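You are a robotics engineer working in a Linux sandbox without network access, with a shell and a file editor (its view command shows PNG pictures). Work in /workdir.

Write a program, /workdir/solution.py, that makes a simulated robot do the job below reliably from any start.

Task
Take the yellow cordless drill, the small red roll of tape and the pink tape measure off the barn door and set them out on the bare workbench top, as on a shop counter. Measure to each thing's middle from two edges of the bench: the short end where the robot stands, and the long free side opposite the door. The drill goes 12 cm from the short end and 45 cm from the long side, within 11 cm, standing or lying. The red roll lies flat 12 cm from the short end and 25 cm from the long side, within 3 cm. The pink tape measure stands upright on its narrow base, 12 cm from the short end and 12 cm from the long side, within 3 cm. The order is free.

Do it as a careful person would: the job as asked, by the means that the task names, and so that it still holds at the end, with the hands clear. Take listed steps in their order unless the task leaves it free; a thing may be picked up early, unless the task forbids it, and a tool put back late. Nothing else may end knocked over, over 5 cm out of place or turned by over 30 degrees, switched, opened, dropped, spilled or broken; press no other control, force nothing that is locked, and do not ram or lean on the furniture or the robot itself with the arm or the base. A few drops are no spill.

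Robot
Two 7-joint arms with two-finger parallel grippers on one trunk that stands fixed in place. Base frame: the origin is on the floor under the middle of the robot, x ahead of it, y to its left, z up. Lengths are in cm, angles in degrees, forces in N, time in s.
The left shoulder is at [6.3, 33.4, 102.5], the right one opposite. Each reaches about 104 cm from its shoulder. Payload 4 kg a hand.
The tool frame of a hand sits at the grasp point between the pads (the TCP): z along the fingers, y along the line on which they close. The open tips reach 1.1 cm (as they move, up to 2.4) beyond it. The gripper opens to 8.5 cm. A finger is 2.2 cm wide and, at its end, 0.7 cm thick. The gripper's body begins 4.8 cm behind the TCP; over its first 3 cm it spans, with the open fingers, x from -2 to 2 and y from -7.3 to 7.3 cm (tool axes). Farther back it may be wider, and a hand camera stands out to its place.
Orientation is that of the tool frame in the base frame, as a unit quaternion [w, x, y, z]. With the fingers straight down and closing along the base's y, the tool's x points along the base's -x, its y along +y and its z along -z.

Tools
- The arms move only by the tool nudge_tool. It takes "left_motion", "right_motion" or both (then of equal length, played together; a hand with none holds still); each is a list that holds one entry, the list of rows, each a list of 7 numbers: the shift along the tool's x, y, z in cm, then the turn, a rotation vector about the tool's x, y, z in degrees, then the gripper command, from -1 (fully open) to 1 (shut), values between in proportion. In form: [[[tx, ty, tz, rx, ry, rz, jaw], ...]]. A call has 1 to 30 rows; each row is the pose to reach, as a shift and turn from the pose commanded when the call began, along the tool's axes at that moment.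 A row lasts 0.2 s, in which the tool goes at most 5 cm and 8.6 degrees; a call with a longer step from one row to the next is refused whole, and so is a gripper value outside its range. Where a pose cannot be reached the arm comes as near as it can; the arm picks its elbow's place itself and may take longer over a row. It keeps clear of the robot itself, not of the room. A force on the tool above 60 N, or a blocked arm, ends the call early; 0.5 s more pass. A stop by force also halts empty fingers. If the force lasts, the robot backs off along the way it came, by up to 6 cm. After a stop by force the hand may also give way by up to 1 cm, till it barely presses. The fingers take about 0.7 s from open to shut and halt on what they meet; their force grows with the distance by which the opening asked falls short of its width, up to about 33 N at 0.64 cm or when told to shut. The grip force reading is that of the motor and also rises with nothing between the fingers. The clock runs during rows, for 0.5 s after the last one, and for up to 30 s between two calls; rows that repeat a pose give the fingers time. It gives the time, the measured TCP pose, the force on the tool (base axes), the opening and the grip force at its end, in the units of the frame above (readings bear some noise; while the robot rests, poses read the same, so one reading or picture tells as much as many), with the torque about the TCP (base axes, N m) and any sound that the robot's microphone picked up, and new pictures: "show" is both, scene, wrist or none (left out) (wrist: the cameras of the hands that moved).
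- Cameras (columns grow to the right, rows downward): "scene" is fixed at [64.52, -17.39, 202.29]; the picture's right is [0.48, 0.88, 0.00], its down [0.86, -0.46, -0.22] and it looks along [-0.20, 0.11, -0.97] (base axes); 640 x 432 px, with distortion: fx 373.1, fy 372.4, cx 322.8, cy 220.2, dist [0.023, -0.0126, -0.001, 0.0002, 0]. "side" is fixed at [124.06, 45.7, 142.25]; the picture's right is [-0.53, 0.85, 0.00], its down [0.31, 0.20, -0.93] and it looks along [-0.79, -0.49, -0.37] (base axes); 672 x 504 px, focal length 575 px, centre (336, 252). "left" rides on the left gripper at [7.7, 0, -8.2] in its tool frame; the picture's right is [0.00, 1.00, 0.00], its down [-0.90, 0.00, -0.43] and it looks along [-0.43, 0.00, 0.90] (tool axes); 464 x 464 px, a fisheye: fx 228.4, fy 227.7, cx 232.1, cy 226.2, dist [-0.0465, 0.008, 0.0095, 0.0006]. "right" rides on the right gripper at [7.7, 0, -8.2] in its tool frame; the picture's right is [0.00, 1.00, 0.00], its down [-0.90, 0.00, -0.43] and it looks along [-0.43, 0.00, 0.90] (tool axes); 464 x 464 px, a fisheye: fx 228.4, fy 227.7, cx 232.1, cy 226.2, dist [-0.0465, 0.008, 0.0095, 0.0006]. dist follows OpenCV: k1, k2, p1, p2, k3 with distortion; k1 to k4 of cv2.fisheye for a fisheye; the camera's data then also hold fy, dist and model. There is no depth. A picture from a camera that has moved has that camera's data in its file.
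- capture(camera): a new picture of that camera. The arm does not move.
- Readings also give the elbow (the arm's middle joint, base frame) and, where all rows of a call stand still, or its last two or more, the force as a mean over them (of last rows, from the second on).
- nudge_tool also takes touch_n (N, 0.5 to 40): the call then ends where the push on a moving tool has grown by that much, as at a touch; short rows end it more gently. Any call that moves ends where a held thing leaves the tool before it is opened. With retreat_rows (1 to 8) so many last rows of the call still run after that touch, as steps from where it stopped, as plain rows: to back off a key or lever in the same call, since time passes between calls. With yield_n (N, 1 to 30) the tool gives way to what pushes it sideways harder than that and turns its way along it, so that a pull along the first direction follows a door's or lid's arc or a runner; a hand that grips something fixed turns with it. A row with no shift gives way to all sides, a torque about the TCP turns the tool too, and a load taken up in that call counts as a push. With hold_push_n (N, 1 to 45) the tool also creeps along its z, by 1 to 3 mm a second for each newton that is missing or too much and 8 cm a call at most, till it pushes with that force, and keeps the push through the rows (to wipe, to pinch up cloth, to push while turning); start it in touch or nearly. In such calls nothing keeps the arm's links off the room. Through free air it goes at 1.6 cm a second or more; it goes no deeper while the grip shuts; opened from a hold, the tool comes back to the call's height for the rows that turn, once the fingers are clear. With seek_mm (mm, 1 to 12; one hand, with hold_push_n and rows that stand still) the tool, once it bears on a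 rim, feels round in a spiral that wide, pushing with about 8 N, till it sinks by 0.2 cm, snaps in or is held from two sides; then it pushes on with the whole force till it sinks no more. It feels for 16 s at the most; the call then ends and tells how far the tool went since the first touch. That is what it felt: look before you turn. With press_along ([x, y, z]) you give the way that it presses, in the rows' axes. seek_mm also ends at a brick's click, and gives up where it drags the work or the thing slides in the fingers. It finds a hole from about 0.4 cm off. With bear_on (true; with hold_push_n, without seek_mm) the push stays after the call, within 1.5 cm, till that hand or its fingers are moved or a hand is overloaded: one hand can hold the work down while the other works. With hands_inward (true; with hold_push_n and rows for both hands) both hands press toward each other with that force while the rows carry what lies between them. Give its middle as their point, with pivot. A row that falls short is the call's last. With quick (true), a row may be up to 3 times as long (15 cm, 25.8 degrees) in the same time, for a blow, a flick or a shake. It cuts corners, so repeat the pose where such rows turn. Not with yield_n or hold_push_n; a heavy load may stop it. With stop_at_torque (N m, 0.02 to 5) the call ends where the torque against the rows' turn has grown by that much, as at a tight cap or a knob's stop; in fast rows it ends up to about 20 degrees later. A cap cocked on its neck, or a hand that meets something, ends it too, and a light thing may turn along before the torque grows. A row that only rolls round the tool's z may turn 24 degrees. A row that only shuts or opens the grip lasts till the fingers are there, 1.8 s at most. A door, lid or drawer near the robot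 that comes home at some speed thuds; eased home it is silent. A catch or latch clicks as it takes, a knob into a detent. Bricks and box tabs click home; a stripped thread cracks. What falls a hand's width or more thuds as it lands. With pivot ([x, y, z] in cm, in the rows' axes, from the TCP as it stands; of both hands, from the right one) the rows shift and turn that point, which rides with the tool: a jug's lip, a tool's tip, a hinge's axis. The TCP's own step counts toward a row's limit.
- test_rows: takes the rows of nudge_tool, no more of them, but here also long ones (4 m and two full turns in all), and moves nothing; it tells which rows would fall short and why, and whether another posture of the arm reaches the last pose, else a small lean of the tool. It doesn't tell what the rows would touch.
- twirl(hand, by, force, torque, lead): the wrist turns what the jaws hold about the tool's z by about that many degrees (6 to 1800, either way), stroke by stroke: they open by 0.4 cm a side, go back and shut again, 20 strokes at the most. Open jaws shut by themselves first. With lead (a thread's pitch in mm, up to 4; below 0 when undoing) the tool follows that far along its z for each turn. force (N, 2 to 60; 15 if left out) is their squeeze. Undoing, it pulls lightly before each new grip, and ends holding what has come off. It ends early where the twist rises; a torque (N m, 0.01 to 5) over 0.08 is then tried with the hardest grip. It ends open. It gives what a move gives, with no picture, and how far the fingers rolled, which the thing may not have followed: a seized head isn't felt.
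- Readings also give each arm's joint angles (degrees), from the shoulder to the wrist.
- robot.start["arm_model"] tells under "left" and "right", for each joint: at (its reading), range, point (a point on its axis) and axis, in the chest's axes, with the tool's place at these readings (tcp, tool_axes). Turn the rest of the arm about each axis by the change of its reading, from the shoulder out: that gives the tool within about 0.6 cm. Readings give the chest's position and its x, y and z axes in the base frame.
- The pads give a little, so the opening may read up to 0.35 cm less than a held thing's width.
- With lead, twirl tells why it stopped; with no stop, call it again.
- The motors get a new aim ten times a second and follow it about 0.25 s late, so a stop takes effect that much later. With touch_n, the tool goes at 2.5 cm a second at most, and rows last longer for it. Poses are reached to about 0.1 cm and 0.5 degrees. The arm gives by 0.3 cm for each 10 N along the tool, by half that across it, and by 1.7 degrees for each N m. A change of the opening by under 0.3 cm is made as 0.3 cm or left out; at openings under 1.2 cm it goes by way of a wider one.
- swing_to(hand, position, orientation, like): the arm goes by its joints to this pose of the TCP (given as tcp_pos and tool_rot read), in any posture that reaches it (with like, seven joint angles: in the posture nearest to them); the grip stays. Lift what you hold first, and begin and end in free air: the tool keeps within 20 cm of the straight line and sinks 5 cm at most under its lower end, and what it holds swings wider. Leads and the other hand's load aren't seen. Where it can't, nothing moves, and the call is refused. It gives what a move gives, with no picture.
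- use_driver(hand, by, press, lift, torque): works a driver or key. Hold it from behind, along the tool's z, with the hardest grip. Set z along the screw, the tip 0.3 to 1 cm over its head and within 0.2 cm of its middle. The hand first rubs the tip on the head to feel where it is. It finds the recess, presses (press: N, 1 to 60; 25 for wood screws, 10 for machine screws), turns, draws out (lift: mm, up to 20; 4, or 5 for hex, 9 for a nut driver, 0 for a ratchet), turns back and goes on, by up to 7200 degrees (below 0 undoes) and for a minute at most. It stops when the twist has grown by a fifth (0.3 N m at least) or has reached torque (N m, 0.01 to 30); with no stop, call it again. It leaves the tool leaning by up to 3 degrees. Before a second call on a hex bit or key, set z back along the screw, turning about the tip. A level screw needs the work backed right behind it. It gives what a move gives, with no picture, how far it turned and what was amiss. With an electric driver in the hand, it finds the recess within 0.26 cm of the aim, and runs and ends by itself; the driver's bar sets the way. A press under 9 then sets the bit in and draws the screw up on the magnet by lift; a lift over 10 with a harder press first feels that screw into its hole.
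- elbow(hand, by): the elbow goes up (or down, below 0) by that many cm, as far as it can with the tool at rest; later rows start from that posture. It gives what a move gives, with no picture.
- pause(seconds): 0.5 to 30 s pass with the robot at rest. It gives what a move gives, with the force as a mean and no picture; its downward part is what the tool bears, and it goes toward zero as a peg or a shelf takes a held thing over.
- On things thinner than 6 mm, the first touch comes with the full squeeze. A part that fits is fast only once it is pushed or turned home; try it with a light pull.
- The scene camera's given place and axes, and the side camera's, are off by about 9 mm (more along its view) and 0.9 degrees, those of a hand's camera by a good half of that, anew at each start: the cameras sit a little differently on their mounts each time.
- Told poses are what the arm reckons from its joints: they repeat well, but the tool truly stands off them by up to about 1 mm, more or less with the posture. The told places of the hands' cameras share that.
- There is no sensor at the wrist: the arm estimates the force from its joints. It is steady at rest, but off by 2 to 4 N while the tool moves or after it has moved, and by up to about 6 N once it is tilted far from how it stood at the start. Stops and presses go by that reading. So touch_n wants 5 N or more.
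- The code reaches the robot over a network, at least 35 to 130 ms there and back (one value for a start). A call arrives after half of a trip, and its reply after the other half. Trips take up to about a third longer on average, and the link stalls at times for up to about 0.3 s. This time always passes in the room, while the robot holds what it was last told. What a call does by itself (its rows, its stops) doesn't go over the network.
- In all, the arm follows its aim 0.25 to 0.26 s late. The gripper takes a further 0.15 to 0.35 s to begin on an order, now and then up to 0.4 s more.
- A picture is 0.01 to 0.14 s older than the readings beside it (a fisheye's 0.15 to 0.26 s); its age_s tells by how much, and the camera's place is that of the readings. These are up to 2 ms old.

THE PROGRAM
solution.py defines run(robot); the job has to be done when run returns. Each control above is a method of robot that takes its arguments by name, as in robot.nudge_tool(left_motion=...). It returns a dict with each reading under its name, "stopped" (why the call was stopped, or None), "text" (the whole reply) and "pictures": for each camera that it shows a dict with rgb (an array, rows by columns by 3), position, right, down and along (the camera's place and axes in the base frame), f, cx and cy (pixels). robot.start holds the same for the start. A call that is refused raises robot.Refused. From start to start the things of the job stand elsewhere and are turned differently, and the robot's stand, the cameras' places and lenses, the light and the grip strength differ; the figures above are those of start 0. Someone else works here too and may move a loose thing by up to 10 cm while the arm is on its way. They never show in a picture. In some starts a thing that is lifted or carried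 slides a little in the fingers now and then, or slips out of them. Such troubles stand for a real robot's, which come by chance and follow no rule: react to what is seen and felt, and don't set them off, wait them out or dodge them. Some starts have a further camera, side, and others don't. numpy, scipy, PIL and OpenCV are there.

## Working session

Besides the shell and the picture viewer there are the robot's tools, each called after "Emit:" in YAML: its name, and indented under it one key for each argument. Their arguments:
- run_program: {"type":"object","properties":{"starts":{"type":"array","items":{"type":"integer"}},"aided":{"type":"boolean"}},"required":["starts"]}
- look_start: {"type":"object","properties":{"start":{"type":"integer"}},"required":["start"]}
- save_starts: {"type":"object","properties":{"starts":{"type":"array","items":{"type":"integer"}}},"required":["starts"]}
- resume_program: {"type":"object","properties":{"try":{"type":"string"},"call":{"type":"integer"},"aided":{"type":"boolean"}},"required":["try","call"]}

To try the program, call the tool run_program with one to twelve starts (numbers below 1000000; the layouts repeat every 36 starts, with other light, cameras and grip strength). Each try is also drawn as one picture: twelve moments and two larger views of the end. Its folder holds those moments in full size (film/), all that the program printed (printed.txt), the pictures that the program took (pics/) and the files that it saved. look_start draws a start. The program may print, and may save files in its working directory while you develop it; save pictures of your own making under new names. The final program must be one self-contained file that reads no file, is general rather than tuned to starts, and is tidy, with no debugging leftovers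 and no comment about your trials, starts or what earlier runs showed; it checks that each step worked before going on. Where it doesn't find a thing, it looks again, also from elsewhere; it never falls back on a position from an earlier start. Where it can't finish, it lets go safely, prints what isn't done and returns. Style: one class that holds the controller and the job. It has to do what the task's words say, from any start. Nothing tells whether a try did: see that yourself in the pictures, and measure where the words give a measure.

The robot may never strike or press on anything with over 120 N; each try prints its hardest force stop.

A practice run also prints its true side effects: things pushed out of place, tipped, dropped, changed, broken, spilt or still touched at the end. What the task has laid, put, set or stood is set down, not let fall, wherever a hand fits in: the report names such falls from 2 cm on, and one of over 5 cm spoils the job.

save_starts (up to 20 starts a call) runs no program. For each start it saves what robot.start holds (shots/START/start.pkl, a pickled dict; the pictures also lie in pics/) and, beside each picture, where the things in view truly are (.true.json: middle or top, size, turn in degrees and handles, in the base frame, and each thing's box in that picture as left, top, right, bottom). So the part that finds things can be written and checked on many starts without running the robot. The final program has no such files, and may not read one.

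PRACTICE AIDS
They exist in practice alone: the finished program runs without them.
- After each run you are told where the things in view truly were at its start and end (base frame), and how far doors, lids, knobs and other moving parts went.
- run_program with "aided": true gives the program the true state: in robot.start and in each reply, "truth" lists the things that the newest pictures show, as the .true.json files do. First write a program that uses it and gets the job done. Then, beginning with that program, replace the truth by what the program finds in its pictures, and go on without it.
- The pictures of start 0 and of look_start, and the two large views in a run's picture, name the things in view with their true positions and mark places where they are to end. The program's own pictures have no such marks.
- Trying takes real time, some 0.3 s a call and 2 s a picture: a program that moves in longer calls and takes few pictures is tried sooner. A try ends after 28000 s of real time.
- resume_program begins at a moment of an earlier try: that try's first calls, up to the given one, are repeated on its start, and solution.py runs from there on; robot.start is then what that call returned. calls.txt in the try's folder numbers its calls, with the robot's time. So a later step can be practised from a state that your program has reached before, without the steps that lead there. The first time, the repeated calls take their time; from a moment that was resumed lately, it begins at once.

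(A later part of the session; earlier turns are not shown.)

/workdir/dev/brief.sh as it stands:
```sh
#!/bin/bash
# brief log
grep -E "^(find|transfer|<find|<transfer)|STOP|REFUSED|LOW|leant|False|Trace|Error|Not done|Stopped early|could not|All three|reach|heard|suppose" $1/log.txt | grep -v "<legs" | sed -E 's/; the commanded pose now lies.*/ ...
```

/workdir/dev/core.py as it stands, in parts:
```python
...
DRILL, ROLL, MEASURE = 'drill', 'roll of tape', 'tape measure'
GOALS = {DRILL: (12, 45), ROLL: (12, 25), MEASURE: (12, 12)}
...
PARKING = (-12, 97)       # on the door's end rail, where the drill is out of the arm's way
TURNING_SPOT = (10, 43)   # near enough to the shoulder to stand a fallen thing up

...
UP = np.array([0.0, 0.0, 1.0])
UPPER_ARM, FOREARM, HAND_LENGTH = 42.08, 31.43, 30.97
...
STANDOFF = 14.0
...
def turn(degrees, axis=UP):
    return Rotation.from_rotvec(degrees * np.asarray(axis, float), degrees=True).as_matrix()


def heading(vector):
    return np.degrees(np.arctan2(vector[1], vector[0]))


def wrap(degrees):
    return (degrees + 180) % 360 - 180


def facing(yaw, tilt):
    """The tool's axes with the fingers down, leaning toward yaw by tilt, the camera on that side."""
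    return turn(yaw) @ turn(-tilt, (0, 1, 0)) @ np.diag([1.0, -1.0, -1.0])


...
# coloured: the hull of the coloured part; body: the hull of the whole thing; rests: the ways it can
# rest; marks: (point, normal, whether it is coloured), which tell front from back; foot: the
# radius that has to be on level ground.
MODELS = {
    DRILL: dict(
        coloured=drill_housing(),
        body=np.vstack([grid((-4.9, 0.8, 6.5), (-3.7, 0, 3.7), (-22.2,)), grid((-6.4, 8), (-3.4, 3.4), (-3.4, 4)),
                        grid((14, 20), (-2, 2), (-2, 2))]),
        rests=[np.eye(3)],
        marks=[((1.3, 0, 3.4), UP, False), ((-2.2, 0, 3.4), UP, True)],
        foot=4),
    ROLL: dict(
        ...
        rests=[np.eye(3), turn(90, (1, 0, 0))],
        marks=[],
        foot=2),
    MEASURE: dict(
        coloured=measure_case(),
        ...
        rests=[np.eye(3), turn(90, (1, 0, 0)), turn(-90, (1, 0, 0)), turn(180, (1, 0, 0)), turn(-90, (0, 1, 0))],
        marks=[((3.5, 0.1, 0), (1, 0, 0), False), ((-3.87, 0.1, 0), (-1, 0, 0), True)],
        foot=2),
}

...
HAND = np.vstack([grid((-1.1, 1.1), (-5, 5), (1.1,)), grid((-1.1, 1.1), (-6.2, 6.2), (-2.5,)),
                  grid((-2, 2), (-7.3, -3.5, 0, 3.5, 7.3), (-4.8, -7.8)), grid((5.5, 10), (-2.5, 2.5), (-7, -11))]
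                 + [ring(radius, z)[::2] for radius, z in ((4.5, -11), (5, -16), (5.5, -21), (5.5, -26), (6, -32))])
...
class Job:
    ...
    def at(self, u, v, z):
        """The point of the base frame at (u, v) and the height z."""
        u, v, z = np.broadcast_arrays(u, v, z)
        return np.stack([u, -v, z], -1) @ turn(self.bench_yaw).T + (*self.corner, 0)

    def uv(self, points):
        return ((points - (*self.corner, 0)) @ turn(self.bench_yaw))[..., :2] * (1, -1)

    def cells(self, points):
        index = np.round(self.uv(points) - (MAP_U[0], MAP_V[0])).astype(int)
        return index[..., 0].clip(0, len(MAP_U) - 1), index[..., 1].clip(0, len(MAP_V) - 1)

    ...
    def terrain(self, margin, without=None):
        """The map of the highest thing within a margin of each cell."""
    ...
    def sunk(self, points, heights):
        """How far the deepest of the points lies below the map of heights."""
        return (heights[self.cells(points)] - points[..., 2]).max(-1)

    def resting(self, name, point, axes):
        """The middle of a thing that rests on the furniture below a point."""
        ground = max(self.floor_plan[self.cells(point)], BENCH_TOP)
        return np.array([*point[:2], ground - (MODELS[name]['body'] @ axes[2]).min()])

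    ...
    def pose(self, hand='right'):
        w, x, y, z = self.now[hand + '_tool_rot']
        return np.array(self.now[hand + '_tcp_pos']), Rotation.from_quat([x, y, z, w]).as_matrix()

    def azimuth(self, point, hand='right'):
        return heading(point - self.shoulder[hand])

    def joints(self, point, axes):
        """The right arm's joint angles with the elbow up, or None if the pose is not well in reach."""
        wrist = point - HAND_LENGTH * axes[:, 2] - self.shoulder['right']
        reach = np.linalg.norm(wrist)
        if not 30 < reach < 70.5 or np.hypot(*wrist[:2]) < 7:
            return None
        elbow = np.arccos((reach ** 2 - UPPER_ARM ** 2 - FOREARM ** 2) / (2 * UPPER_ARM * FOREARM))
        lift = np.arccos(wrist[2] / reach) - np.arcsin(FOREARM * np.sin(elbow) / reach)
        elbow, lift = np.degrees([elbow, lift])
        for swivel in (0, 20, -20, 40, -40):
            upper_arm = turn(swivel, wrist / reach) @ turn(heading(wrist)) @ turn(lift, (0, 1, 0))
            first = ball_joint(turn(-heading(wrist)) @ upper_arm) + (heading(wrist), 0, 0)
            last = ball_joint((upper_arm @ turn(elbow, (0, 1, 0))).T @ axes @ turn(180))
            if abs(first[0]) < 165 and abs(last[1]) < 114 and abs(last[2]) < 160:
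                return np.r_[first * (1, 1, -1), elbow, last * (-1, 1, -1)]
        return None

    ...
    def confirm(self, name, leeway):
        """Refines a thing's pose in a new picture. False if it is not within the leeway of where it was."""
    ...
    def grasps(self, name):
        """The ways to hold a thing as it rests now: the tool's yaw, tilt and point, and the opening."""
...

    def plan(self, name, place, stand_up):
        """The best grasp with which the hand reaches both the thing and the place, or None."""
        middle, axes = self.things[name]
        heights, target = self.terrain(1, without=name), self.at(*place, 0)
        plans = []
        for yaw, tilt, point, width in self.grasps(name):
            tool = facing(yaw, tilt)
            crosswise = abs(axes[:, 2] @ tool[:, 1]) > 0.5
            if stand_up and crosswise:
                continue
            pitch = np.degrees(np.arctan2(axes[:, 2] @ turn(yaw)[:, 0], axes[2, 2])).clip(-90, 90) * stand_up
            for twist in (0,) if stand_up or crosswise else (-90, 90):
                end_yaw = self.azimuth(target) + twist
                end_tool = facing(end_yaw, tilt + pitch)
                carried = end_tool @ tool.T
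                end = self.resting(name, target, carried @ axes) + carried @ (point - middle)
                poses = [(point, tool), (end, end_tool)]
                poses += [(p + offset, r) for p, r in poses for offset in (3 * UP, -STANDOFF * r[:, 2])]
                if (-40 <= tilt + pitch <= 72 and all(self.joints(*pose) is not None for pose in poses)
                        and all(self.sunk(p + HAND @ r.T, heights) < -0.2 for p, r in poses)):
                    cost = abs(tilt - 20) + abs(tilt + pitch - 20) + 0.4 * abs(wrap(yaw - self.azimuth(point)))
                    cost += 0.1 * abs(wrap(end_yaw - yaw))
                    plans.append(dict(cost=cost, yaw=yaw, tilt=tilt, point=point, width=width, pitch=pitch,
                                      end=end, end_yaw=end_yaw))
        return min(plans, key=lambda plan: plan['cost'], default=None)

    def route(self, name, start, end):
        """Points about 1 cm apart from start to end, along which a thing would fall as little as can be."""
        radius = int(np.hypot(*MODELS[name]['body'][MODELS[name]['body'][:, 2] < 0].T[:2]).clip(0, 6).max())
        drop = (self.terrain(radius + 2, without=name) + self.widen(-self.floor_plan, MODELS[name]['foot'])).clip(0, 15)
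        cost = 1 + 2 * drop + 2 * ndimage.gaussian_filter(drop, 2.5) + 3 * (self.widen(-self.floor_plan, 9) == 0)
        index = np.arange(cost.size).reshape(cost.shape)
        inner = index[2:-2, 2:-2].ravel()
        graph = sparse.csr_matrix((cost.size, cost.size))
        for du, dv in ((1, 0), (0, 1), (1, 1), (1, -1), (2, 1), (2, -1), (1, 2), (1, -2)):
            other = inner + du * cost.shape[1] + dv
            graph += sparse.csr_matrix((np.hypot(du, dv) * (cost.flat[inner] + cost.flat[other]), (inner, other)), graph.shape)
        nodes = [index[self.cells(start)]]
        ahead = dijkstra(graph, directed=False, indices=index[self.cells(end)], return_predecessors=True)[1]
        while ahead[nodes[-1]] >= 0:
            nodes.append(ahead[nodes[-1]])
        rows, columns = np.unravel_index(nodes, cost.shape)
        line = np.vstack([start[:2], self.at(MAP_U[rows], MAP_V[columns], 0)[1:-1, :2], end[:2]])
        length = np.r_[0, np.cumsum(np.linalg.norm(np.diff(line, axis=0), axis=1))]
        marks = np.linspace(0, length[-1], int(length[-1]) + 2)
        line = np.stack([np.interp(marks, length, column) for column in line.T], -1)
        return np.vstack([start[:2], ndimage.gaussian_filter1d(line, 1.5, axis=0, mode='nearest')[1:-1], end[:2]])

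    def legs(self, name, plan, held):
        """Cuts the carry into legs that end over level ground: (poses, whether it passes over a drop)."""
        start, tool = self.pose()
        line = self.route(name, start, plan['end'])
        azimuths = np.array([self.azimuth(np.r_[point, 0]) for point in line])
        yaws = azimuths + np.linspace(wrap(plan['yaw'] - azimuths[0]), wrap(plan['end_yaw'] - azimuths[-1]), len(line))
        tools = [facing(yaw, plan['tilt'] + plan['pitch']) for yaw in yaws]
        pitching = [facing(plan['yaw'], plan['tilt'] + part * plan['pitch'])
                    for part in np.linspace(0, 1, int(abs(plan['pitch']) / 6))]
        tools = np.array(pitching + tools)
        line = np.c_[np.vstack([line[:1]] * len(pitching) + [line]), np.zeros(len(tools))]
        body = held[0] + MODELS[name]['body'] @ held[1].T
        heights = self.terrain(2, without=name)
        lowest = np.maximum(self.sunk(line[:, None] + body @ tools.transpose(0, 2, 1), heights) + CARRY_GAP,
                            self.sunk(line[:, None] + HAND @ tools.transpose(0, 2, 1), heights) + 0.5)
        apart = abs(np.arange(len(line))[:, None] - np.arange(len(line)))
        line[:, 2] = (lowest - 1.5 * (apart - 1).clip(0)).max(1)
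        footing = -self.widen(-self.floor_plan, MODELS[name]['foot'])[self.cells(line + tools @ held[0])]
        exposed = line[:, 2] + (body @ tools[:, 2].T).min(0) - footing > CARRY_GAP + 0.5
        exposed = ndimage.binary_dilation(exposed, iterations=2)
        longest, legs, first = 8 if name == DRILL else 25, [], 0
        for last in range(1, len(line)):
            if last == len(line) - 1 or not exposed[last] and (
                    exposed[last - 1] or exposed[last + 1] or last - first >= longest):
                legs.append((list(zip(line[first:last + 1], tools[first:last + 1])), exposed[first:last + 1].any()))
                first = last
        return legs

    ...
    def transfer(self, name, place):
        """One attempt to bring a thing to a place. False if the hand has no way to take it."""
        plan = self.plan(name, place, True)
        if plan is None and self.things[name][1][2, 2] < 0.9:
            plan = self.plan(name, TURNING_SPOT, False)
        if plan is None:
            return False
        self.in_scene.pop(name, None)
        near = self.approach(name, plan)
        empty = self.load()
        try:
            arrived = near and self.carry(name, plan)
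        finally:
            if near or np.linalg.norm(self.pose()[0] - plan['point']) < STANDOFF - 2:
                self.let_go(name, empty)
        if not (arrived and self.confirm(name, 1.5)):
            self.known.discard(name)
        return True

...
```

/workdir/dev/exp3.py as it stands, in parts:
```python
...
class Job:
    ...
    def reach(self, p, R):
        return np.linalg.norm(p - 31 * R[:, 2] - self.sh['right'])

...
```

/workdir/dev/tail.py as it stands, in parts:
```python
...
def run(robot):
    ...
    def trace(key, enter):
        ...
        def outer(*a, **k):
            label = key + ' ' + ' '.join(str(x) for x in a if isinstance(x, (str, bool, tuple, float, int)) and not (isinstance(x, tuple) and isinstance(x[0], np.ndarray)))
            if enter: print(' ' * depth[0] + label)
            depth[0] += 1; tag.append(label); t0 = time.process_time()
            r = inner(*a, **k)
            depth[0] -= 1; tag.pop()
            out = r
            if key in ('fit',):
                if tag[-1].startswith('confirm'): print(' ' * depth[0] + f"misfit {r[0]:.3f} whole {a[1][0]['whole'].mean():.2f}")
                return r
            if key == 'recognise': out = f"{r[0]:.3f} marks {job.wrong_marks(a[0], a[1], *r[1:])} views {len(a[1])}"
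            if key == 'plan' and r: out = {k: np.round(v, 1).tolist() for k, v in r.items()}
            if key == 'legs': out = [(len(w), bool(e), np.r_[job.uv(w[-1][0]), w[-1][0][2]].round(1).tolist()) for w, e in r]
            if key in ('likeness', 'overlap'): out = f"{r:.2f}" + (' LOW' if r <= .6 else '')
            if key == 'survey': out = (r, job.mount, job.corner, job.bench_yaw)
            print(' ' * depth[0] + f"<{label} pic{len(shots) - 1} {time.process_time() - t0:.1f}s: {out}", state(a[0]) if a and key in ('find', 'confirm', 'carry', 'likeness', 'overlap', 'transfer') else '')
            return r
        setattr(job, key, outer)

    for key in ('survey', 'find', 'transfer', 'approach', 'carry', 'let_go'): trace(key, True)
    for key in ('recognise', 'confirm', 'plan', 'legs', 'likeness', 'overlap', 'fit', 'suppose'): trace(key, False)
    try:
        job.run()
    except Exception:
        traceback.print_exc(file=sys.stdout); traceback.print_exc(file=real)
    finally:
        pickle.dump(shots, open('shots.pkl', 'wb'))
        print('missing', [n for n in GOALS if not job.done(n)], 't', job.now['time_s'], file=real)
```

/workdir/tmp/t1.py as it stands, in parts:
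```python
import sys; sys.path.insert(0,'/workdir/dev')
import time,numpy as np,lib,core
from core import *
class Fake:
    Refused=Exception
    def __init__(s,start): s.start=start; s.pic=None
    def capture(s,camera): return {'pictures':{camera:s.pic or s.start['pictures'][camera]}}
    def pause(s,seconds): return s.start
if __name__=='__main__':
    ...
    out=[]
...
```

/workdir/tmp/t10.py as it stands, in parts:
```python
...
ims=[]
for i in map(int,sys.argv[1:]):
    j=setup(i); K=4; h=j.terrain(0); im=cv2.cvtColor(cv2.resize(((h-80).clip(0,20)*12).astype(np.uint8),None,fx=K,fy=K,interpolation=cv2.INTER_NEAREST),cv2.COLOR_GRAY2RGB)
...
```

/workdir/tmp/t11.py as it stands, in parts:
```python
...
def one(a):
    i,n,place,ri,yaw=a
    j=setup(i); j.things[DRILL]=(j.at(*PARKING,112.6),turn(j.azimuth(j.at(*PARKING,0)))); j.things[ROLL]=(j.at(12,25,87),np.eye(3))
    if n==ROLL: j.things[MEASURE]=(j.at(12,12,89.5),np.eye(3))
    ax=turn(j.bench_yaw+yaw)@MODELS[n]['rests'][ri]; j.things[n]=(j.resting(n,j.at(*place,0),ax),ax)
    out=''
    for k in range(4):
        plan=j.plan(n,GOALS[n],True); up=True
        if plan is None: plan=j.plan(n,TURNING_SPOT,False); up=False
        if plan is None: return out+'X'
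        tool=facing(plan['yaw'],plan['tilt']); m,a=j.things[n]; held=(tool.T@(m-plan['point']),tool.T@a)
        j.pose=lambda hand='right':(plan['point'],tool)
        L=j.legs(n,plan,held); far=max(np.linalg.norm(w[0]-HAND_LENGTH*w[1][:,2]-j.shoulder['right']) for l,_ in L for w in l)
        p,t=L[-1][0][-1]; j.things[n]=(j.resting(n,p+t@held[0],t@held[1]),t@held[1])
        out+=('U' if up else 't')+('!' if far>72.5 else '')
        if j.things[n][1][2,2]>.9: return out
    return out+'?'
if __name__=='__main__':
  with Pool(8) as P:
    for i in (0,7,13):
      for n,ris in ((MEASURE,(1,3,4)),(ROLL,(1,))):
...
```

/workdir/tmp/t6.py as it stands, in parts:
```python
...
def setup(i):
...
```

```bash
cd /workdir && python3 - <<'E'
p='/workdir/dev/core.py'; s=open(p).read()
def sub(a,b):
    global s
    assert s.count(a)==1,a
    s=s.replace(a,b)
i=s.index("    def plan(self, name, place, stand_up):"); j=s.index("    def route(self")
s=s[:i]+'''    def plan(self, name, place, stand_up):
        """The best way to take a thing to a place, or None.

        With stand_up a fallen thing is pitched upright on the way, or so far that it settles upright.
        Without, it is only turned so that the hand can pitch it next time.
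        """
        axes, plans = self.things[name][1], []
        for yaw, tilt, point, width in self.grasps(name):
            ahead, across, upright = axes[:, 2] @ turn(yaw)
            crosswise = abs(across) > 0.5
            if stand_up:
                fallen = np.clip(heading((upright, ahead)), -90, 90)
                options = [] if crosswise else [(fallen * part, 0, 200 * (1 - part)) for part in MODELS[name]['pitches']]
            else:
                options = [(0, twist, 100 * (crosswise != (twist == 0))) for twist in (-90, 0, 90)]
            for pitch, twist, cost in options:
                cost += abs(tilt - 20) + abs(tilt + pitch - 20) + 0.4 * abs(wrap(yaw - self.azimuth(point)))
                plans.append(dict(cost=cost, yaw=yaw, tilt=tilt, point=point, width=width, pitch=pitch, twist=twist))
        for plan in sorted(plans, key=lambda plan: plan['cost']):
            if plan['tilt'] + plan['pitch'] < 73 and self.complete(name, plan, self.at(*place, 0)):
                return plan
        return None

    def attitudes(self, plan, line):
        """The tool's axes along a line of points, from those of the grasp to those at the place."""
        azimuths = np.array([self.azimuth(point) for point in line])
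        yaws = azimuths + np.linspace(wrap(plan['yaw'] - azimuths[0]), plan['twist'], len(line))
        tilts = plan['tilt'] + np.linspace(0, plan['pitch'], len(line))
        return np.array([facing(yaw, tilt) for yaw, tilt in zip(yaws, tilts)])

    def complete(self, name, plan, target):
        """Adds the point at which the hand lets go to a plan. Tells whether the arm has reach and room."""
        middle, axes = self.things[name]
        first, last = self.attitudes(plan, [plan['point'], target])
        plan['end'] = self.resting(name, target, last @ first.T @ axes) + last @ first.T @ (plan['point'] - middle)
        line = np.linspace(plan['point'], plan['end'], 7)
        ends = [(point - back * tool[:, 2], tool) for point, tool in ((line[0], first), (line[-1], last))
                for back in (0, STANDOFF)]
        if any(self.joints(*pose) is None for pose in ends + list(zip(line + 2 * UP, self.attitudes(plan, line)))):
            return False
        heights = self.terrain(1, without=name)
        return all(self.sunk(point + HAND @ tool.T, heights) < -0.2 for point, tool in ends)

'''+s[j:]
sub('''    def route(self, name, start, end):
        """Points about 1 cm apart from start to end, along which a thing would fall as little as can be."""
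''','''    def route(self, name, start, end, least):
        """At least so many points, up to 1 cm apart, along which a thing would fall as little as can be."""
''')
sub("marks = np.linspace(0, length[-1], int(length[-1]) + 2)","marks = np.linspace(0, length[-1], max(int(length[-1]) + 2, least))")
sub("""        return np.vstack([start[:2], ndimage.gaussian_filter1d(line, 1.5, axis=0, mode='nearest')[1:-1], end[:2]])
""","""        line[1:-1] = ndimage.gaussian_filter1d(line, 1.5, axis=0, mode='nearest')[1:-1]
        return np.c_[line, np.zeros(len(line))]
""")
i=s.index("        start, tool = self.pose()\n        line = self.route"); j=s.index("        body = held[0] + MODELS")
s=s[:i]+'''        line = self.route(name, self.pose()[0], plan['end'], int((abs(plan['pitch']) + abs(plan['twist'])) / 4))
        tools = self.attitudes(plan, line)
'''+s[j:]
sub("exposed = ndimage.binary_dilation(exposed, iterations=2)","exposed = ndimage.binary_dilation(exposed, iterations=2) | (abs(plan['pitch']) > 10)")
sub("TURNING_SPOT = (10, 43)","TURNING_SPOT = (7, 51) ")
sub("""        foot=4),""","""        pitches=[1.0],
        foot=4),""")
sub("""        marks=[],
""","""        marks=[],
        pitches=[1.0, 0.67],
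""")
sub("""((-3.87, 0.1, 0), (-1, 0, 0), True)],
""","""((-3.87, 0.1, 0), (-1, 0, 0), True)],
        pitches=[1.0, 0.88],
""")
sub("""# rest; marks: (point, normal, whether it is coloured), which tell front from back; foot: the
# radius that has to be on level ground.""","""# rest; marks: (point, normal, whether it is coloured), which tell front from back; pitches: the
# parts of a quarter turn that right it when it has fallen; foot: the radius that needs level ground.""")
sub("if not (arrived and self.confirm(name, 1.5)):","if not (arrived and abs(plan['pitch']) < 10 and self.confirm(name, 1.5)):")
open(p,'w').write(s)
E
sed -i 's/    with Pool(8)/    with Pool(2)/; s/  with Pool(8)/  with Pool(2)/; s/if j.things\[n\]\[1\]\[2,2\]>.9: return out/if j.things[n][1][2,2]>.8: return out\n        a=j.things[n][1]; z=np.argmax(abs(a[2])); a=Rotation.align_vectors([UP],[a[:,z]*np.sign(a[2,z])])[0].as_matrix()@a; j.things[n]=(j.resting(n,j.things[n][0],a),a)/' tmp/t11.py
time OMP_NUM_THREADS=1 python3 tmp/t11.py; python3 tmp/t6.py | grep -E "NO PLAN|views [01]|reach 7[2-9]" | cut -c1-150
```

```text
0 tape measure (12, 54) U U tU tU tU! U U U! tU! tU! tU U! | UtU UtU UtU UtU | U! U U U
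0 tape measure (14, 46) U! U! tU tU tU tU tU! U! U! tU! tU! tU! | U!tU U!tU tUtU U!tU | tU! U! tU tU!
0 tape measure (20, 20) tU! tU tU tU tU tU tU tU! tU! tU! tU! tU! | tUtU tUtU tUtU tUtU | tU! tU! tU tU
0 tape measure (30, 67) tU tU tU tU tU tU! tU! tU! tU! tU! tU! tU | tUtU tUtU tUtU tUtU | tU! tU tU tU!
0 roll of tape (12, 54) U U U U
0 roll of tape (14, 46) U U U U
0 roll of tape (20, 20) tU tU tU tU
0 roll of tape (30, 67) tU U tU U
7 tape measure (12, 54) tU tttt? tttt? tttt? tU U U U tU tU tttt? tU | tUtt? UtU Uttt? UtU | tU U tU U
7 tape measure (14, 46) U U tttt? tttt? tttt? U U U U U U U | Uttt? UtU Uttt? UtU | U U tU U
7 tape measure (20, 20) U tttt? tttt? tttt? tttt? tttt? tttt? tU U U U U | Uttt? UtU tUtt? UtU | U U tU tU
7 tape measure (30, 67) U tttt? tttt? tttt? tttt? tU U U U U U U | UtU UtU Uttt? UtU | U tU tU U
7 roll of tape (12, 54) U U U U
7 roll of tape (14, 46) U U U U
7 roll of tape (20, 20) U tU tU U
7 roll of tape (30, 67) U tU U U
13 tape measure (12, 54) tU! tU! tU! tU! tU! tU! tU! tU! tU! tU! tU! tU! | tU!tt? tU!X tU!tt? tU!X | tU! tU! tU! tU!
13 tape measure (14, 46) tU! tU! tU! tU! tU! tU! tU! tU! tU! tU! tU! tU! | tU!tt? tU!X tU!tt? tU!X | tU! tU! tU! tU!
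13 tape measure (20, 20) X X X X X X X X X X X X | X X X X | X X X X
13 tape measure (30, 67) tU! tU! tU! tU! tU! tU! tU! tU! tU! tU! tU! tU! | tU!tt? tU!X tU!tt? tU!X | tU! tU! tU! tU!
13 roll of tape (12, 54) U U U tU
13 roll of tape (14, 46) tU U tU tU
13 roll of tape (20, 20) X X X X
13 roll of tape (30, 67) tU tU tU tU
   tape measure [25.7 66.2] views 2 tilt 20 bad 17 reach 74.1 J1 -4.0 41.0 J7 0.0 3.0 ['15,64', 'E13,49', '15,37', 'E20,19', '12,12']
   tape measure [32.2 63.6] views 2 tilt 30 bad 9 reach 72.1 J1 13.0 53.0 J7 -26.0 0.0 ['16,64', 'E13,48', '14,38', 'E20,18', '12,12']
   tape measure [37.2 69.1] views 2 tilt 35 bad 10 reach 72.1 J1 4.0 46.0 J7 -7.0 0.0 ['15,64', 'E13,49', '16,36', 'E19,18', '12,12']
   tape measure [37.2 66.7] views 2 tilt 35 bad 14 reach 72.9 J1 11.0 50.0 J7 -24.0 -0.0 ['15,64', 'E13,49', '15,37', 'E20,18', '12,12']
real	0m20.480s
user	0m35.842s
sys	0m2.208s
```

```bash
cd /workdir && python3 - <<'E'
p='/workdir/dev/core.py'; s=open(p).read()
def sub(a,b):
    global s
    assert s.count(a)==1,a
    s=s.replace(a,b)
i=s.index("    def plan(self, name, place, stand_up):"); j=s.index("    def route(self")
s=s[:i]+'''    def plan(self, name, place, stand_up):
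        """The best way to take a thing to a place, or None.

        With stand_up a fallen thing is pitched upright on the way, or so far that it settles upright.
        Without, it is only turned so that the hand can pitch it next time.
        """
        axes, plans = self.things[name][1], []
        for yaw, tilt, point, width in self.grasps(name):
            ahead, across, upright = axes[:, 2] @ turn(yaw)
            crosswise, fallen = abs(across) > 0.5, np.clip(heading((upright, ahead)), -90, 90)
            if not stand_up:
                options = [(0, twist, 100 * (crosswise != (twist == 0))) for twist in (-90, 0, 90)]
            elif not crosswise:
                options = [(fallen * part, twist, 200 * (1 - part) + abs(twist))
                           for part, twist in product(MODELS[name]['pitches'], (0, -45, 45))]
            else:
                continue
            for pitch, twist, cost in options:
                cost += abs(tilt - 20) + abs(tilt + pitch - 20) + 0.4 * abs(wrap(yaw - self.azimuth(point)))
                plans.append(dict(cost=cost, place=place, yaw=yaw, tilt=tilt, point=point, width=width,
                                  pitch=pitch, twist=twist))
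        line, heights = self.route(name, place, 20), self.terrain(1, without=name)
        line = line[np.linspace(0, len(line) - 1, 20).astype(int)]
        plans.sort(key=lambda plan: plan['cost'])
        return next((plan for plan in plans if self.feasible(name, plan, line, heights)), None)

    def attitudes(self, plan, line):
        """The tool's axes along a line of points, from those of the grasp to those at the place."""
        azimuths = np.array([self.azimuth(point) for point in line])
        yaws = azimuths + np.linspace(wrap(plan['yaw'] - azimuths[0]), plan['twist'], len(line))
        tilts = plan['tilt'] + np.linspace(0, plan['pitch'], len(line))
        return np.array([facing(yaw, tilt) for yaw, tilt in zip(yaws, tilts)])

    def feasible(self, name, plan, line, heights):
        """Whether the hand has room at both ends of a carry, and the arm reaches all along it."""
        middle, axes = self.things[name]
        tools = self.attitudes(plan, line)
        points = np.array([self.resting(name, point, turned @ axes) + turned @ (plan['point'] - middle)
                           for point, turned in zip(line, tools @ tools[0].T)])
        ends = [(points[end] - back * tools[end, :, 2], tools[end]) for end in (0, -1) for back in (0, STANDOFF)]
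        return (plan['tilt'] + plan['pitch'] < 73
                and all(self.sunk(point + HAND @ tool.T, heights) < -0.2 for point, tool in ends)
                and all(self.joints(*pose) is not None for pose in ends + list(zip(points + 2 * UP, tools))))

'''+s[j:]
sub('''    def route(self, name, start, end, least):
        """At least so many points, up to 1 cm apart, along which a thing would fall as little as can be."""
''','''    def route(self, name, place, least):
        """At least so many points, up to 1 cm apart, along which a thing would fall as little as can be."""
        start, end = self.things[name][0], self.at(*place, 0)
''')
sub('''        line = self.route(name, self.pose()[0], plan['end'], int((abs(plan['pitch']) + abs(plan['twist'])) / 4))
        tools = self.attitudes(plan, line)
''','''        middles = self.route(name, plan['place'], int((abs(plan['pitch']) + abs(plan['twist'])) / 4))
        tools = self.attitudes(plan, middles)
        line = (middles - tools @ held[0]) * (1, 1, 0)
''')
sub("[self.cells(line + tools @ held[0])]","[self.cells(middles)]")
sub("if not 30 < reach < 70.5","if not 30 < reach < 71.5")
open(p,'w').write(s)
E
time OMP_NUM_THREADS=1 python3 tmp/t11.py; python3 tmp/t6.py | grep -E "NO PLAN|views [01]|reach 7[2-9]|bad [1-9]" | cut -c1-150
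```

```text
0 tape measure (12, 54) U U tU tU tU U U U tU tU tU U | UtU UtU UtU UtU | U U U U
0 tape measure (14, 46) U U tU tU tU tU tU U U tU tU tU | UtU UtU tUtU UtU | tU U tU tU
0 tape measure (20, 20) tU tU tU tU tU tU tU tU tU tU tU tU | tUtU tUtU tUtU tUtU | tU tU tU tU
0 tape measure (30, 67) tU tU tU tU tU tU tU U U U U U | UtU tUtU UtU UtU | U tU tU tU
0 roll of tape (12, 54) U U U U
0 roll of tape (14, 46) U U U U
0 roll of tape (20, 20) tU tU tU tU
0 roll of tape (30, 67) tU U tU U
7 tape measure (12, 54) U U tU tU tU U U U tU tU tU U | UtU UtU UtU UtU | U U U U
7 tape measure (14, 46) U U U U U U U U U U U U | UtU UtU UtU UtU | U U U U
7 tape measure (20, 20) U U U tU tU tU tU U U U U U | UtU UtU tUtU UtU | U U tU tU
7 tape measure (30, 67) U U tU tU tU U U U U U U U | UtU UtU UtU UtU | U U tU U
7 roll of tape (12, 54) U U U U
7 roll of tape (14, 46) U U U U
7 roll of tape (20, 20) U U U U
7 roll of tape (30, 67) U U U U
13 tape measure (12, 54) tttt? tttt? tttt? tttt? tttt? tttt? tttt? tttt? tttt? tttt? tttt? tttt? | tttt? tttt? tttt? tttt? | tttt? tttt? tttt? tttt?
13 tape measure (14, 46) tttt? tttt? tttt? tttt? tttt? tttt? tttt? tttt? tttt? tttt? tttt? tttt? | tttt? tttt? tttt? tttt? | tttt? tttt? tttt? tttt?
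13 tape measure (20, 20) X tttt? tttt? X tttt? tttt? X tttt? tttt? X tttt? tttt? | X X X X | X X X X
13 tape measure (30, 67) tttt? tttt? tttt? tttt? tttt? tttt? tttt? tttt? tttt? tttt? tttt? tttt? | tttt? tttt? tttt? tttt? | tttt? tttt? tttt? tttt?
13 roll of tape (12, 54) U U U tU
13 roll of tape (14, 46) tU U tU tU
13 roll of tape (20, 20) X X X X
13 roll of tape (30, 67) tU tU tU U
real	1m42.325s
user	3m10.488s
sys	0m3.979s
```

```bash
cd /workdir && python3 - <<'E'
p='/workdir/dev/core.py'; s=open(p).read()
def sub(a,b):
    global s
    assert s.count(a)==1,a
    s=s.replace(a,b)
sub('''        plan = self.plan(name, place, True)
        if plan is None and self.things[name][1][2, 2] < 0.9:
            plan = self.plan(name, TURNING_SPOT, False)
        if plan is None:
''','''        plan = self.choose(name, place)
        if plan is None:
''')
sub('''    def plan(self, name, place, stand_up):
''','''    def choose(self, name, place):
        """A plan that brings a thing to a place, else one that rights or turns it within easier reach."""
        aims = [(place, True), (STANDING_SPOT, True), (TURNING_SPOT, False), (STANDING_SPOT, False)]
        if self.things[name][1][2, 2] > 0.9:
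            del aims[1:]
        return next(filter(None, (self.plan(name, *aim) for aim in aims)), None)

    def plan(self, name, place, stand_up):
''')
i=s.index("TURNING_SPOT = "); j=s.index("\n",i)
s=s[:i]+"TURNING_SPOT = (7, 51)    # free places near the shoulder, where a fallen thing is turned and righted\nSTANDING_SPOT = (14, 41)"+s[j:]
open(p,'w').write(s)
p='/workdir/tmp/t11.py'; s=open(p).read()
sub('''        plan=j.plan(n,GOALS[n],True); up=True
        if plan is None: plan=j.plan(n,TURNING_SPOT,False); up=False
        if plan is None: return out+'X'
''','''        plan=j.choose(n,GOALS[n])
        if plan is None: return out+'X'
        up=plan['pitch']!=0
''')
sub("for i in (0,7,13)","for i in map(int,sys.argv[1:])")
open(p,'w').write(s)
E
time OMP_NUM_THREADS=1 python3 tmp/t11.py 13
cat > tmp/t12.py <<'E'
import sys; sys.path.insert(0,'/workdir/tmp')
from t6 import *
j=setup(13); n=MEASURE; j.things[DRILL]=(j.at(*PARKING,112.6),turn(0)); j.things[ROLL]=(j.at(12,25,87),np.eye(3))
ax=MODELS[n]['rests'][1]; j.things[n]=(j.resting(n,j.at(20,20,0),ax),ax); h=j.terrain(1,without=n)
for yaw,tilt,point,w in j.grasps(n):
    t=facing(yaw,tilt)
    if tilt>=40 and abs(wrap(yaw-j.azimuth(point)))<60: print(round(wrap(yaw-j.azimuth(point))),tilt,[round(np.linalg.norm(point-(b+HAND_LENGTH)*t[:,2]-j.shoulder['right']),1) for b in (0,14)],j.sunk(point+HAND@t.T,h).round(1))
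E
python3 tmp/t12.py
```

```text
13 tape measure (12, 54) U tU tU tU tU tU tU U tU tU tU U | UtU UtU UtU UtU | U U tU tU
13 tape measure (14, 46) tU tU tU tU tU tU tU tU tU tU tU tU | tUtU tUtU tUtU tUtU | tU tU tU tU
13 tape measure (20, 20) ttU tU tU ttU tU tU ttU ttU ttU ttU tU tU | X X X X | X X X X
13 tape measure (30, 67) tU tU tU tU tU tU tU tU U U U U | UtU tUtU UtU UtU | U tU tU tU
13 roll of tape (12, 54) U U U U
13 roll of tape (14, 46) tU U tU tU
13 roll of tape (20, 20) X X X X
13 roll of tape (30, 67) tU tU tU U
49 40 [np.float64(78.5), np.float64(76.6)] -0.5
49 45 [np.float64(77.3), np.float64(74.8)] -0.1
49 50 [np.float64(76.3), np.float64(73.3)] 0.5
49 55 [np.float64(75.5), np.float64(72.0)] 2.9
49 60 [np.float64(74.8), np.float64(70.9)] 3.4
-41 40 [np.float64(76.1), np.float64(73.0)] -0.6
-41 45 [np.float64(74.7), np.float64(70.8)] -0.6
-41 50 [np.float64(73.4), np.float64(68.8)] -0.6
-41 55 [np.float64(72.3), np.float64(67.1)] -0.5
-41 60 [np.float64(71.4), np.float64(65.7)] -0.5
real	0m59.039s
user	1m50.383s
sys	0m1.881s
```

```bash
cd /workdir && python3 - <<'E'
p='/workdir/dev/tail.py'; s=open(p).read()
s=s.replace("""    for key in ('survey', 'find'""","""    if 'sabotage' in globals(): sabotage(job, robot)
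    for key in ('survey', 'find'""").replace("'approach', 'carry', 'let_go')","'approach', 'carry', 'let_go', 'get_across')").replace("'confirm', 'plan',","'confirm', 'choose',").replace("key == 'plan'","key == 'choose'")
open(p,'w').write(s)
E
sed -i 's/REFUSED|LOW/REFUSED|SABOT|get_across|LOW/' dev/brief.sh
cat > dev/sab.py <<'E'

def sabotage(job, robot):
    """Practice only: lays the tape measure down, stands the roll on edge, loosens the grip on the drill over the step."""
    rng = np.random.default_rng(int(abs(sum(robot.start['right_tcp_pos'])) * 100))
    choose, move, used = job.choose, job.move, set()
    def bad_choose(name, place):
        plan = choose(name, place)
        if name == DRILL or name in used: return plan
        used.add(name)
        spot = (12, 48); line = job.route(name, spot, 20); line = line[np.linspace(0, len(line) - 1, 20).astype(int)]
        heights = job.terrain(1, without=name)
        options = [dict(cost=0, place=spot, yaw=y, tilt=t, point=p, width=w, pitch=pi, twist=tw) for y, t, p, w in job.grasps(name)
                   for pi in ((42, -42) if name == MEASURE else (82,)) for tw in (-60, -30, 0, 30, 60) if w > 5 and t + pi > -35]
        for k in rng.permutation(len(options)):
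            if job.feasible(name, options[k], line, heights):
                print('SABOTAGE', name, options[k]); return options[k]
        return plan
    def bad_move(way, **kw):
        if kw.get('touch_n') == 12 and 'slip' not in used and job.uv(way[-1][0])[1] < 55 < job.uv(way[0][0])[1]:
            used.add('slip'); v = rng.choice(SLIP_V)
            k = int(np.argmin([abs(job.uv(p)[1] - v) for p, _ in way]))
            if move(way[:k + 1], **kw):
                print('SABOTAGE drill loosened at', v)
                job.robot.nudge_tool(right_motion=[[[0, 0, 0, 0, 0, 0, -0.66]] + [[0, 0, 0, 0, 0, 0, 1]]])
                job.now = job.robot.nudge_tool(right_motion=[[[0, 0, 0, 0, 0, 0, 1]] * 2])
            return False
        return move(way, **kw)
    job.choose, job.move = bad_choose, bad_move
SLIP_V = (59, 57, 54)
E
cat dev/core.py dev/sab.py dev/tail.py > solution.py
```

```text
(no output)
```

Emit:
run_program:
  starts: [0,17,1]
  aided: true

```text
start 0: the program ran to its end; ended at 463 s after 252 calls; force stops 0; side effects: none; picture: runs/009_start0/film.png
truly, at the start (base frame, cm): cordless drill middle [29.7, -29.1, 105.4], turned 112.0 degrees; insulating tape middle [82.4, -19.6, 91.3], turned -145.0 degrees; tape measure middle [53.6, -19.2, 93.9], turned 90.0 degrees; drill clutch collar middle [36.5, -26.4, 112.6], turned to 0.0 degrees (shut 0.0, open 240.0); drill chuck middle [40.1, -25.0, 112.6], turned to -0.0 degrees (shut 0.0, open 360.0); chuck sleeve middle [40.2, -24.9, 112.6], turned to 0.0 degrees (shut 0.0, open 180.0); drill gear slider middle [29.4, -29.2, 116.2], slid to 0.0 (shut 0.0, open 1.2); 35 mm Forstner bit middle [44.2, -23.3, 112.6], turned 112.0 degrees; drill direction switch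 middle [30.0, -28.5, 108.9], slid to 0.5 (shut -0.5, open 0.5); drill trigger middle [31.4, -28.5, 106.7], slid to -0.0 (shut 0.0, open 0.9); black battery pack release key middle [34.8, -27.1, 95.3], turned to -0.0 degrees (shut 0.0, open 9.0); black battery pack middle [30.5, -28.8, 93.0], turned 112.0 degrees
truly, at the end (base frame, cm): cordless drill middle [54.4, -2.7, 101.0], turned 122.0 degrees; workbench top top [139.0, 15.6, 86.0], turned 90.0 degrees; insulating tape middle [56.1, 20.3, 86.9], turned -146.0 degrees; tape measure middle [55.6, 33.1, 89.5], turned -37.0 degrees; drill gear slider middle [54.1, -2.9, 111.8], slid to 0.0 (shut 0.0, open 1.2); drill clutch collar middle [60.6, 1.2, 108.2], turned to 0.0 degrees (shut 0.0, open 240.0); drill direction switch middle [54.5, -2.0, 104.5], slid to 0.5 (shut -0.5, open 0.5); drill chuck middle [63.8, 3.2, 108.2], turned to 0.0 degrees (shut 0.0, open 360.0); chuck sleeve middle [63.9, 3.2, 108.2], turned to 0.0 degrees (shut 0.0, open 180.0); drill trigger middle [55.8, -1.8, 102.3], slid to -0.0 (shut 0.0, open 0.9); 35 mm Forstner bit middle [67.6, 5.5, 108.2], turned 122.0 degrees; black battery pack release key middle [59.0, 0.2, 90.9], turned to -0.0 degrees (shut 0.0, open 9.0); black battery pack middle [55.1, -2.2, 88.6], turned 122.0 degrees
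truly, parts that move: drill clutch collar turns from 0 (shut) to 240 (open) degrees: 0 at the start, 0 to 0 on the way, 0 at the end; drill chuck turns from 0 (shut) to 360 (open) degrees: -0 at the start, -0 to -0 on the way, 0 at the end; chuck sleeve turns from 0 (shut) to 180 (open) degrees: 0 at the start, 0 to 0 on the way, 0 at the end; drill gear slider slides from 0 (shut) to 12 (open) mm: 0 at the start, 0 to 0 on the way, 0 at the end; drill direction switch slides from -5 (shut) to 5 (open) mm: 5 at the start, 5 to 5 on the way, 5 at the end; drill trigger slides from 0 (shut) to 9 (open) mm: -0 at the start, -0 to -0 on the way, -0 at the end; black battery pack release key turns from 0 (shut) to 9 (open) degrees: -0 at the start, -0 to -0 on the way, -0 at the end
missing [] t 463.3

start 17: the program ran to its end; ended at 526 s after 321 calls; force stops 0; side effects: drill was dropped, not set down; picture: runs/009_start17/film.png
truly, at the start (base frame, cm): cordless drill middle [39.8, -29.1, 105.4], turned 112.0 degrees; workbench top top [149.0, 15.6, 86.0], turned 90.0 degrees; insulating tape middle [57.3, -23.1, 91.3], turned 77.0 degrees; tape measure middle [70.8, -25.1, 93.9], turned 90.0 degrees; drill gear slider middle [39.4, -29.2, 116.2], slid to 0.0 (shut 0.0, open 1.2); drill direction switch middle [40.0, -28.5, 108.9], slid to 0.5 (shut -0.5, open 0.5); drill clutch collar middle [46.5, -26.4, 112.6], turned to 0.0 degrees (shut 0.0, open 240.0); drill trigger middle [41.4, -28.5, 106.7], slid to -0.0 (shut 0.0, open 0.9); drill chuck middle [50.0, -24.9, 112.6], turned to -0.0 degrees (shut 0.0, open 360.0); chuck sleeve middle [50.2, -24.9, 112.6], turned to 0.0 degrees (shut 0.0, open 180.0); 35 mm Forstner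 bit middle [54.2, -23.3, 112.6], turned 112.0 degrees; black battery pack release key middle [44.8, -27.1, 95.3], turned to -0.0 degrees (shut 0.0, open 9.0); black battery pack middle [40.5, -28.8, 93.0], turned 112.0 degrees
truly, at the end (base frame, cm): cordless drill middle [69.0, -2.0, 99.5], turned 105.0 degrees; workbench top top [149.0, 15.6, 86.0], turned 90.0 degrees; insulating tape middle [65.7, 19.9, 86.9], turned 87.0 degrees; tape measure middle [65.5, 32.5, 89.5], turned 140.0 degrees; drill direction switch middle [72.0, -0.7, 101.1], slid to 0.5 (shut -0.5, open 0.5); drill gear slider middle [77.6, 0.3, 105.6], slid to 0.01 (shut 0.0, open 1.2); drill trigger middle [71.0, -1.5, 98.7], slid to -0.0 (shut 0.0, open 0.9); black battery pack middle [59.3, -4.6, 92.1], turned 105.0 degrees; black battery pack release key middle [63.6, -3.5, 89.5], turned to -0.0 degrees (shut 0.0, open 9.0); drill clutch collar middle [78.7, 0.6, 97.3], turned to 0.0 degrees (shut 0.0, open 240.0); drill chuck middle [80.7, 1.1, 94.1], turned to 0.0 degrees (shut 0.0, open 360.0); chuck sleeve middle [80.8, 1.1, 93.9], turned to 0.0 degrees (shut 0.0, open 180.0)
truly, parts that move: drill gear slider slides from 0 (shut) to 12 (open) mm: 0 at the start, 0 to 0.1 on the way, 0.1 at the end; drill direction switch slides from -5 (shut) to 5 (open) mm: 5 at the start, 5 to 5 on the way, 5 at the end; drill clutch collar turns from 0 (shut) to 240 (open) degrees: 0 at the start, 0 to 0 on the way, 0 at the end; drill trigger slides from 0 (shut) to 9 (open) mm: -0 at the start, -0 to -0 on the way, -0 at the end; drill chuck turns from 0 (shut) to 360 (open) degrees: -0 at the start, -0 to -0 on the way, 0 at the end; chuck sleeve turns from 0 (shut) to 180 (open) degrees: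 0 at the start, 0 to 0 on the way, 0 at the end; black battery pack release key turns from 0 (shut) to 9 (open) degrees: -0 at the start, -0 to -0 on the way, -0 at the end
missing ['drill'] t 525.6

start 1: the program ran to its end; ended at 531 s after 298 calls; force stops 0; side effects: insulating tape tipped; picture: runs/009_start1/film.png
truly, at the start (base frame, cm): cordless drill middle [7.5, -55.8, 105.4], turned 67.0 degrees; workbench top top [116.3, -101.5, 86.0], turned 45.0 degrees; insulating tape middle [38.8, -80.3, 91.3], turned -15.0 degrees; tape measure middle [54.3, -86.7, 93.9], turned 45.0 degrees; drill gear slider middle [7.2, -55.6, 116.2], slid to 0.0 (shut 0.0, open 1.2); drill clutch collar middle [14.2, -58.6, 112.6], turned to 0.0 degrees (shut 0.0, open 240.0); drill chuck middle [17.7, -60.1, 112.6], turned to -0.0 degrees (shut 0.0, open 360.0); chuck sleeve middle [17.8, -60.2, 112.6], turned to 0.0 degrees (shut 0.0, open 180.0); drill direction switch middle [8.1, -55.5, 108.9], slid to 0.5 (shut -0.5, open 0.5); drill trigger middle [9.1, -56.5, 106.7], slid to -0.0 (shut 0.0, open 0.9); 35 mm Forstner bit middle [21.8, -61.8, 112.6], turned 67.0 degrees; black battery pack release key middle [12.5, -57.9, 95.3], turned to -0.0 degrees (shut 0.0, open 9.0); black battery pack middle [8.3, -56.1, 93.0], turned 67.0 degrees
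truly, at the end (base frame, cm): cordless drill middle [41.8, -54.6, 101.0], turned 59.0 degrees; workbench top top [116.3, -101.5, 86.0], turned 45.0 degrees; insulating tape middle [60.7, -39.7, 86.9], turned -22.0 degrees; tape measure middle [69.1, -29.9, 89.5], turned 47.0 degrees; drill gear slider middle [41.5, -54.4, 111.8], slid to 0.0 (shut 0.0, open 1.2); drill clutch collar middle [48.1, -58.3, 108.2], turned to 0.0 degrees (shut 0.0, open 240.0); drill trigger middle [43.3, -55.5, 102.3], slid to -0.0 (shut 0.0, open 0.9); drill chuck middle [51.4, -60.3, 108.2], turned to -0.0 degrees (shut 0.0, open 360.0); chuck sleeve middle [51.5, -60.3, 108.2], turned to 0.0 degrees (shut 0.0, open 180.0); 35 mm Forstner bit middle [55.2, -62.5, 108.2], turned 59.0 degrees; black battery pack release key middle [46.5, -57.4, 90.9], turned to -0.0 degrees (shut 0.0, open 9.0); black battery pack middle [42.6, -55.0, 88.6], turned 59.0 degrees
truly, parts that move: drill gear slider slides from 0 (shut) to 12 (open) mm: 0 at the start, 0 to 0 on the way, 0 at the end; drill clutch collar turns from 0 (shut) to 240 (open) degrees: 0 at the start, 0 to 0 on the way, 0 at the end; drill chuck turns from 0 (shut) to 360 (open) degrees: -0 at the start, -0 to -0 on the way, -0 at the end; chuck sleeve turns from 0 (shut) to 180 (open) degrees: 0 at the start, 0 to 0 on the way, 0 at the end; drill direction switch slides from -5 (shut) to 5 (open) mm: 5 at the start, 5 to 5 on the way, 5 at the end; drill trigger slides from 0 (shut) to 9 (open) mm: -0 at the start, -0 to -0 on the way, -0 at the end; black battery pack release key turns from 0 (shut) to 9 (open) degrees: -0 at the start, -0 to -0 on the way, -0 at the end
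missing [] t 531.2
```

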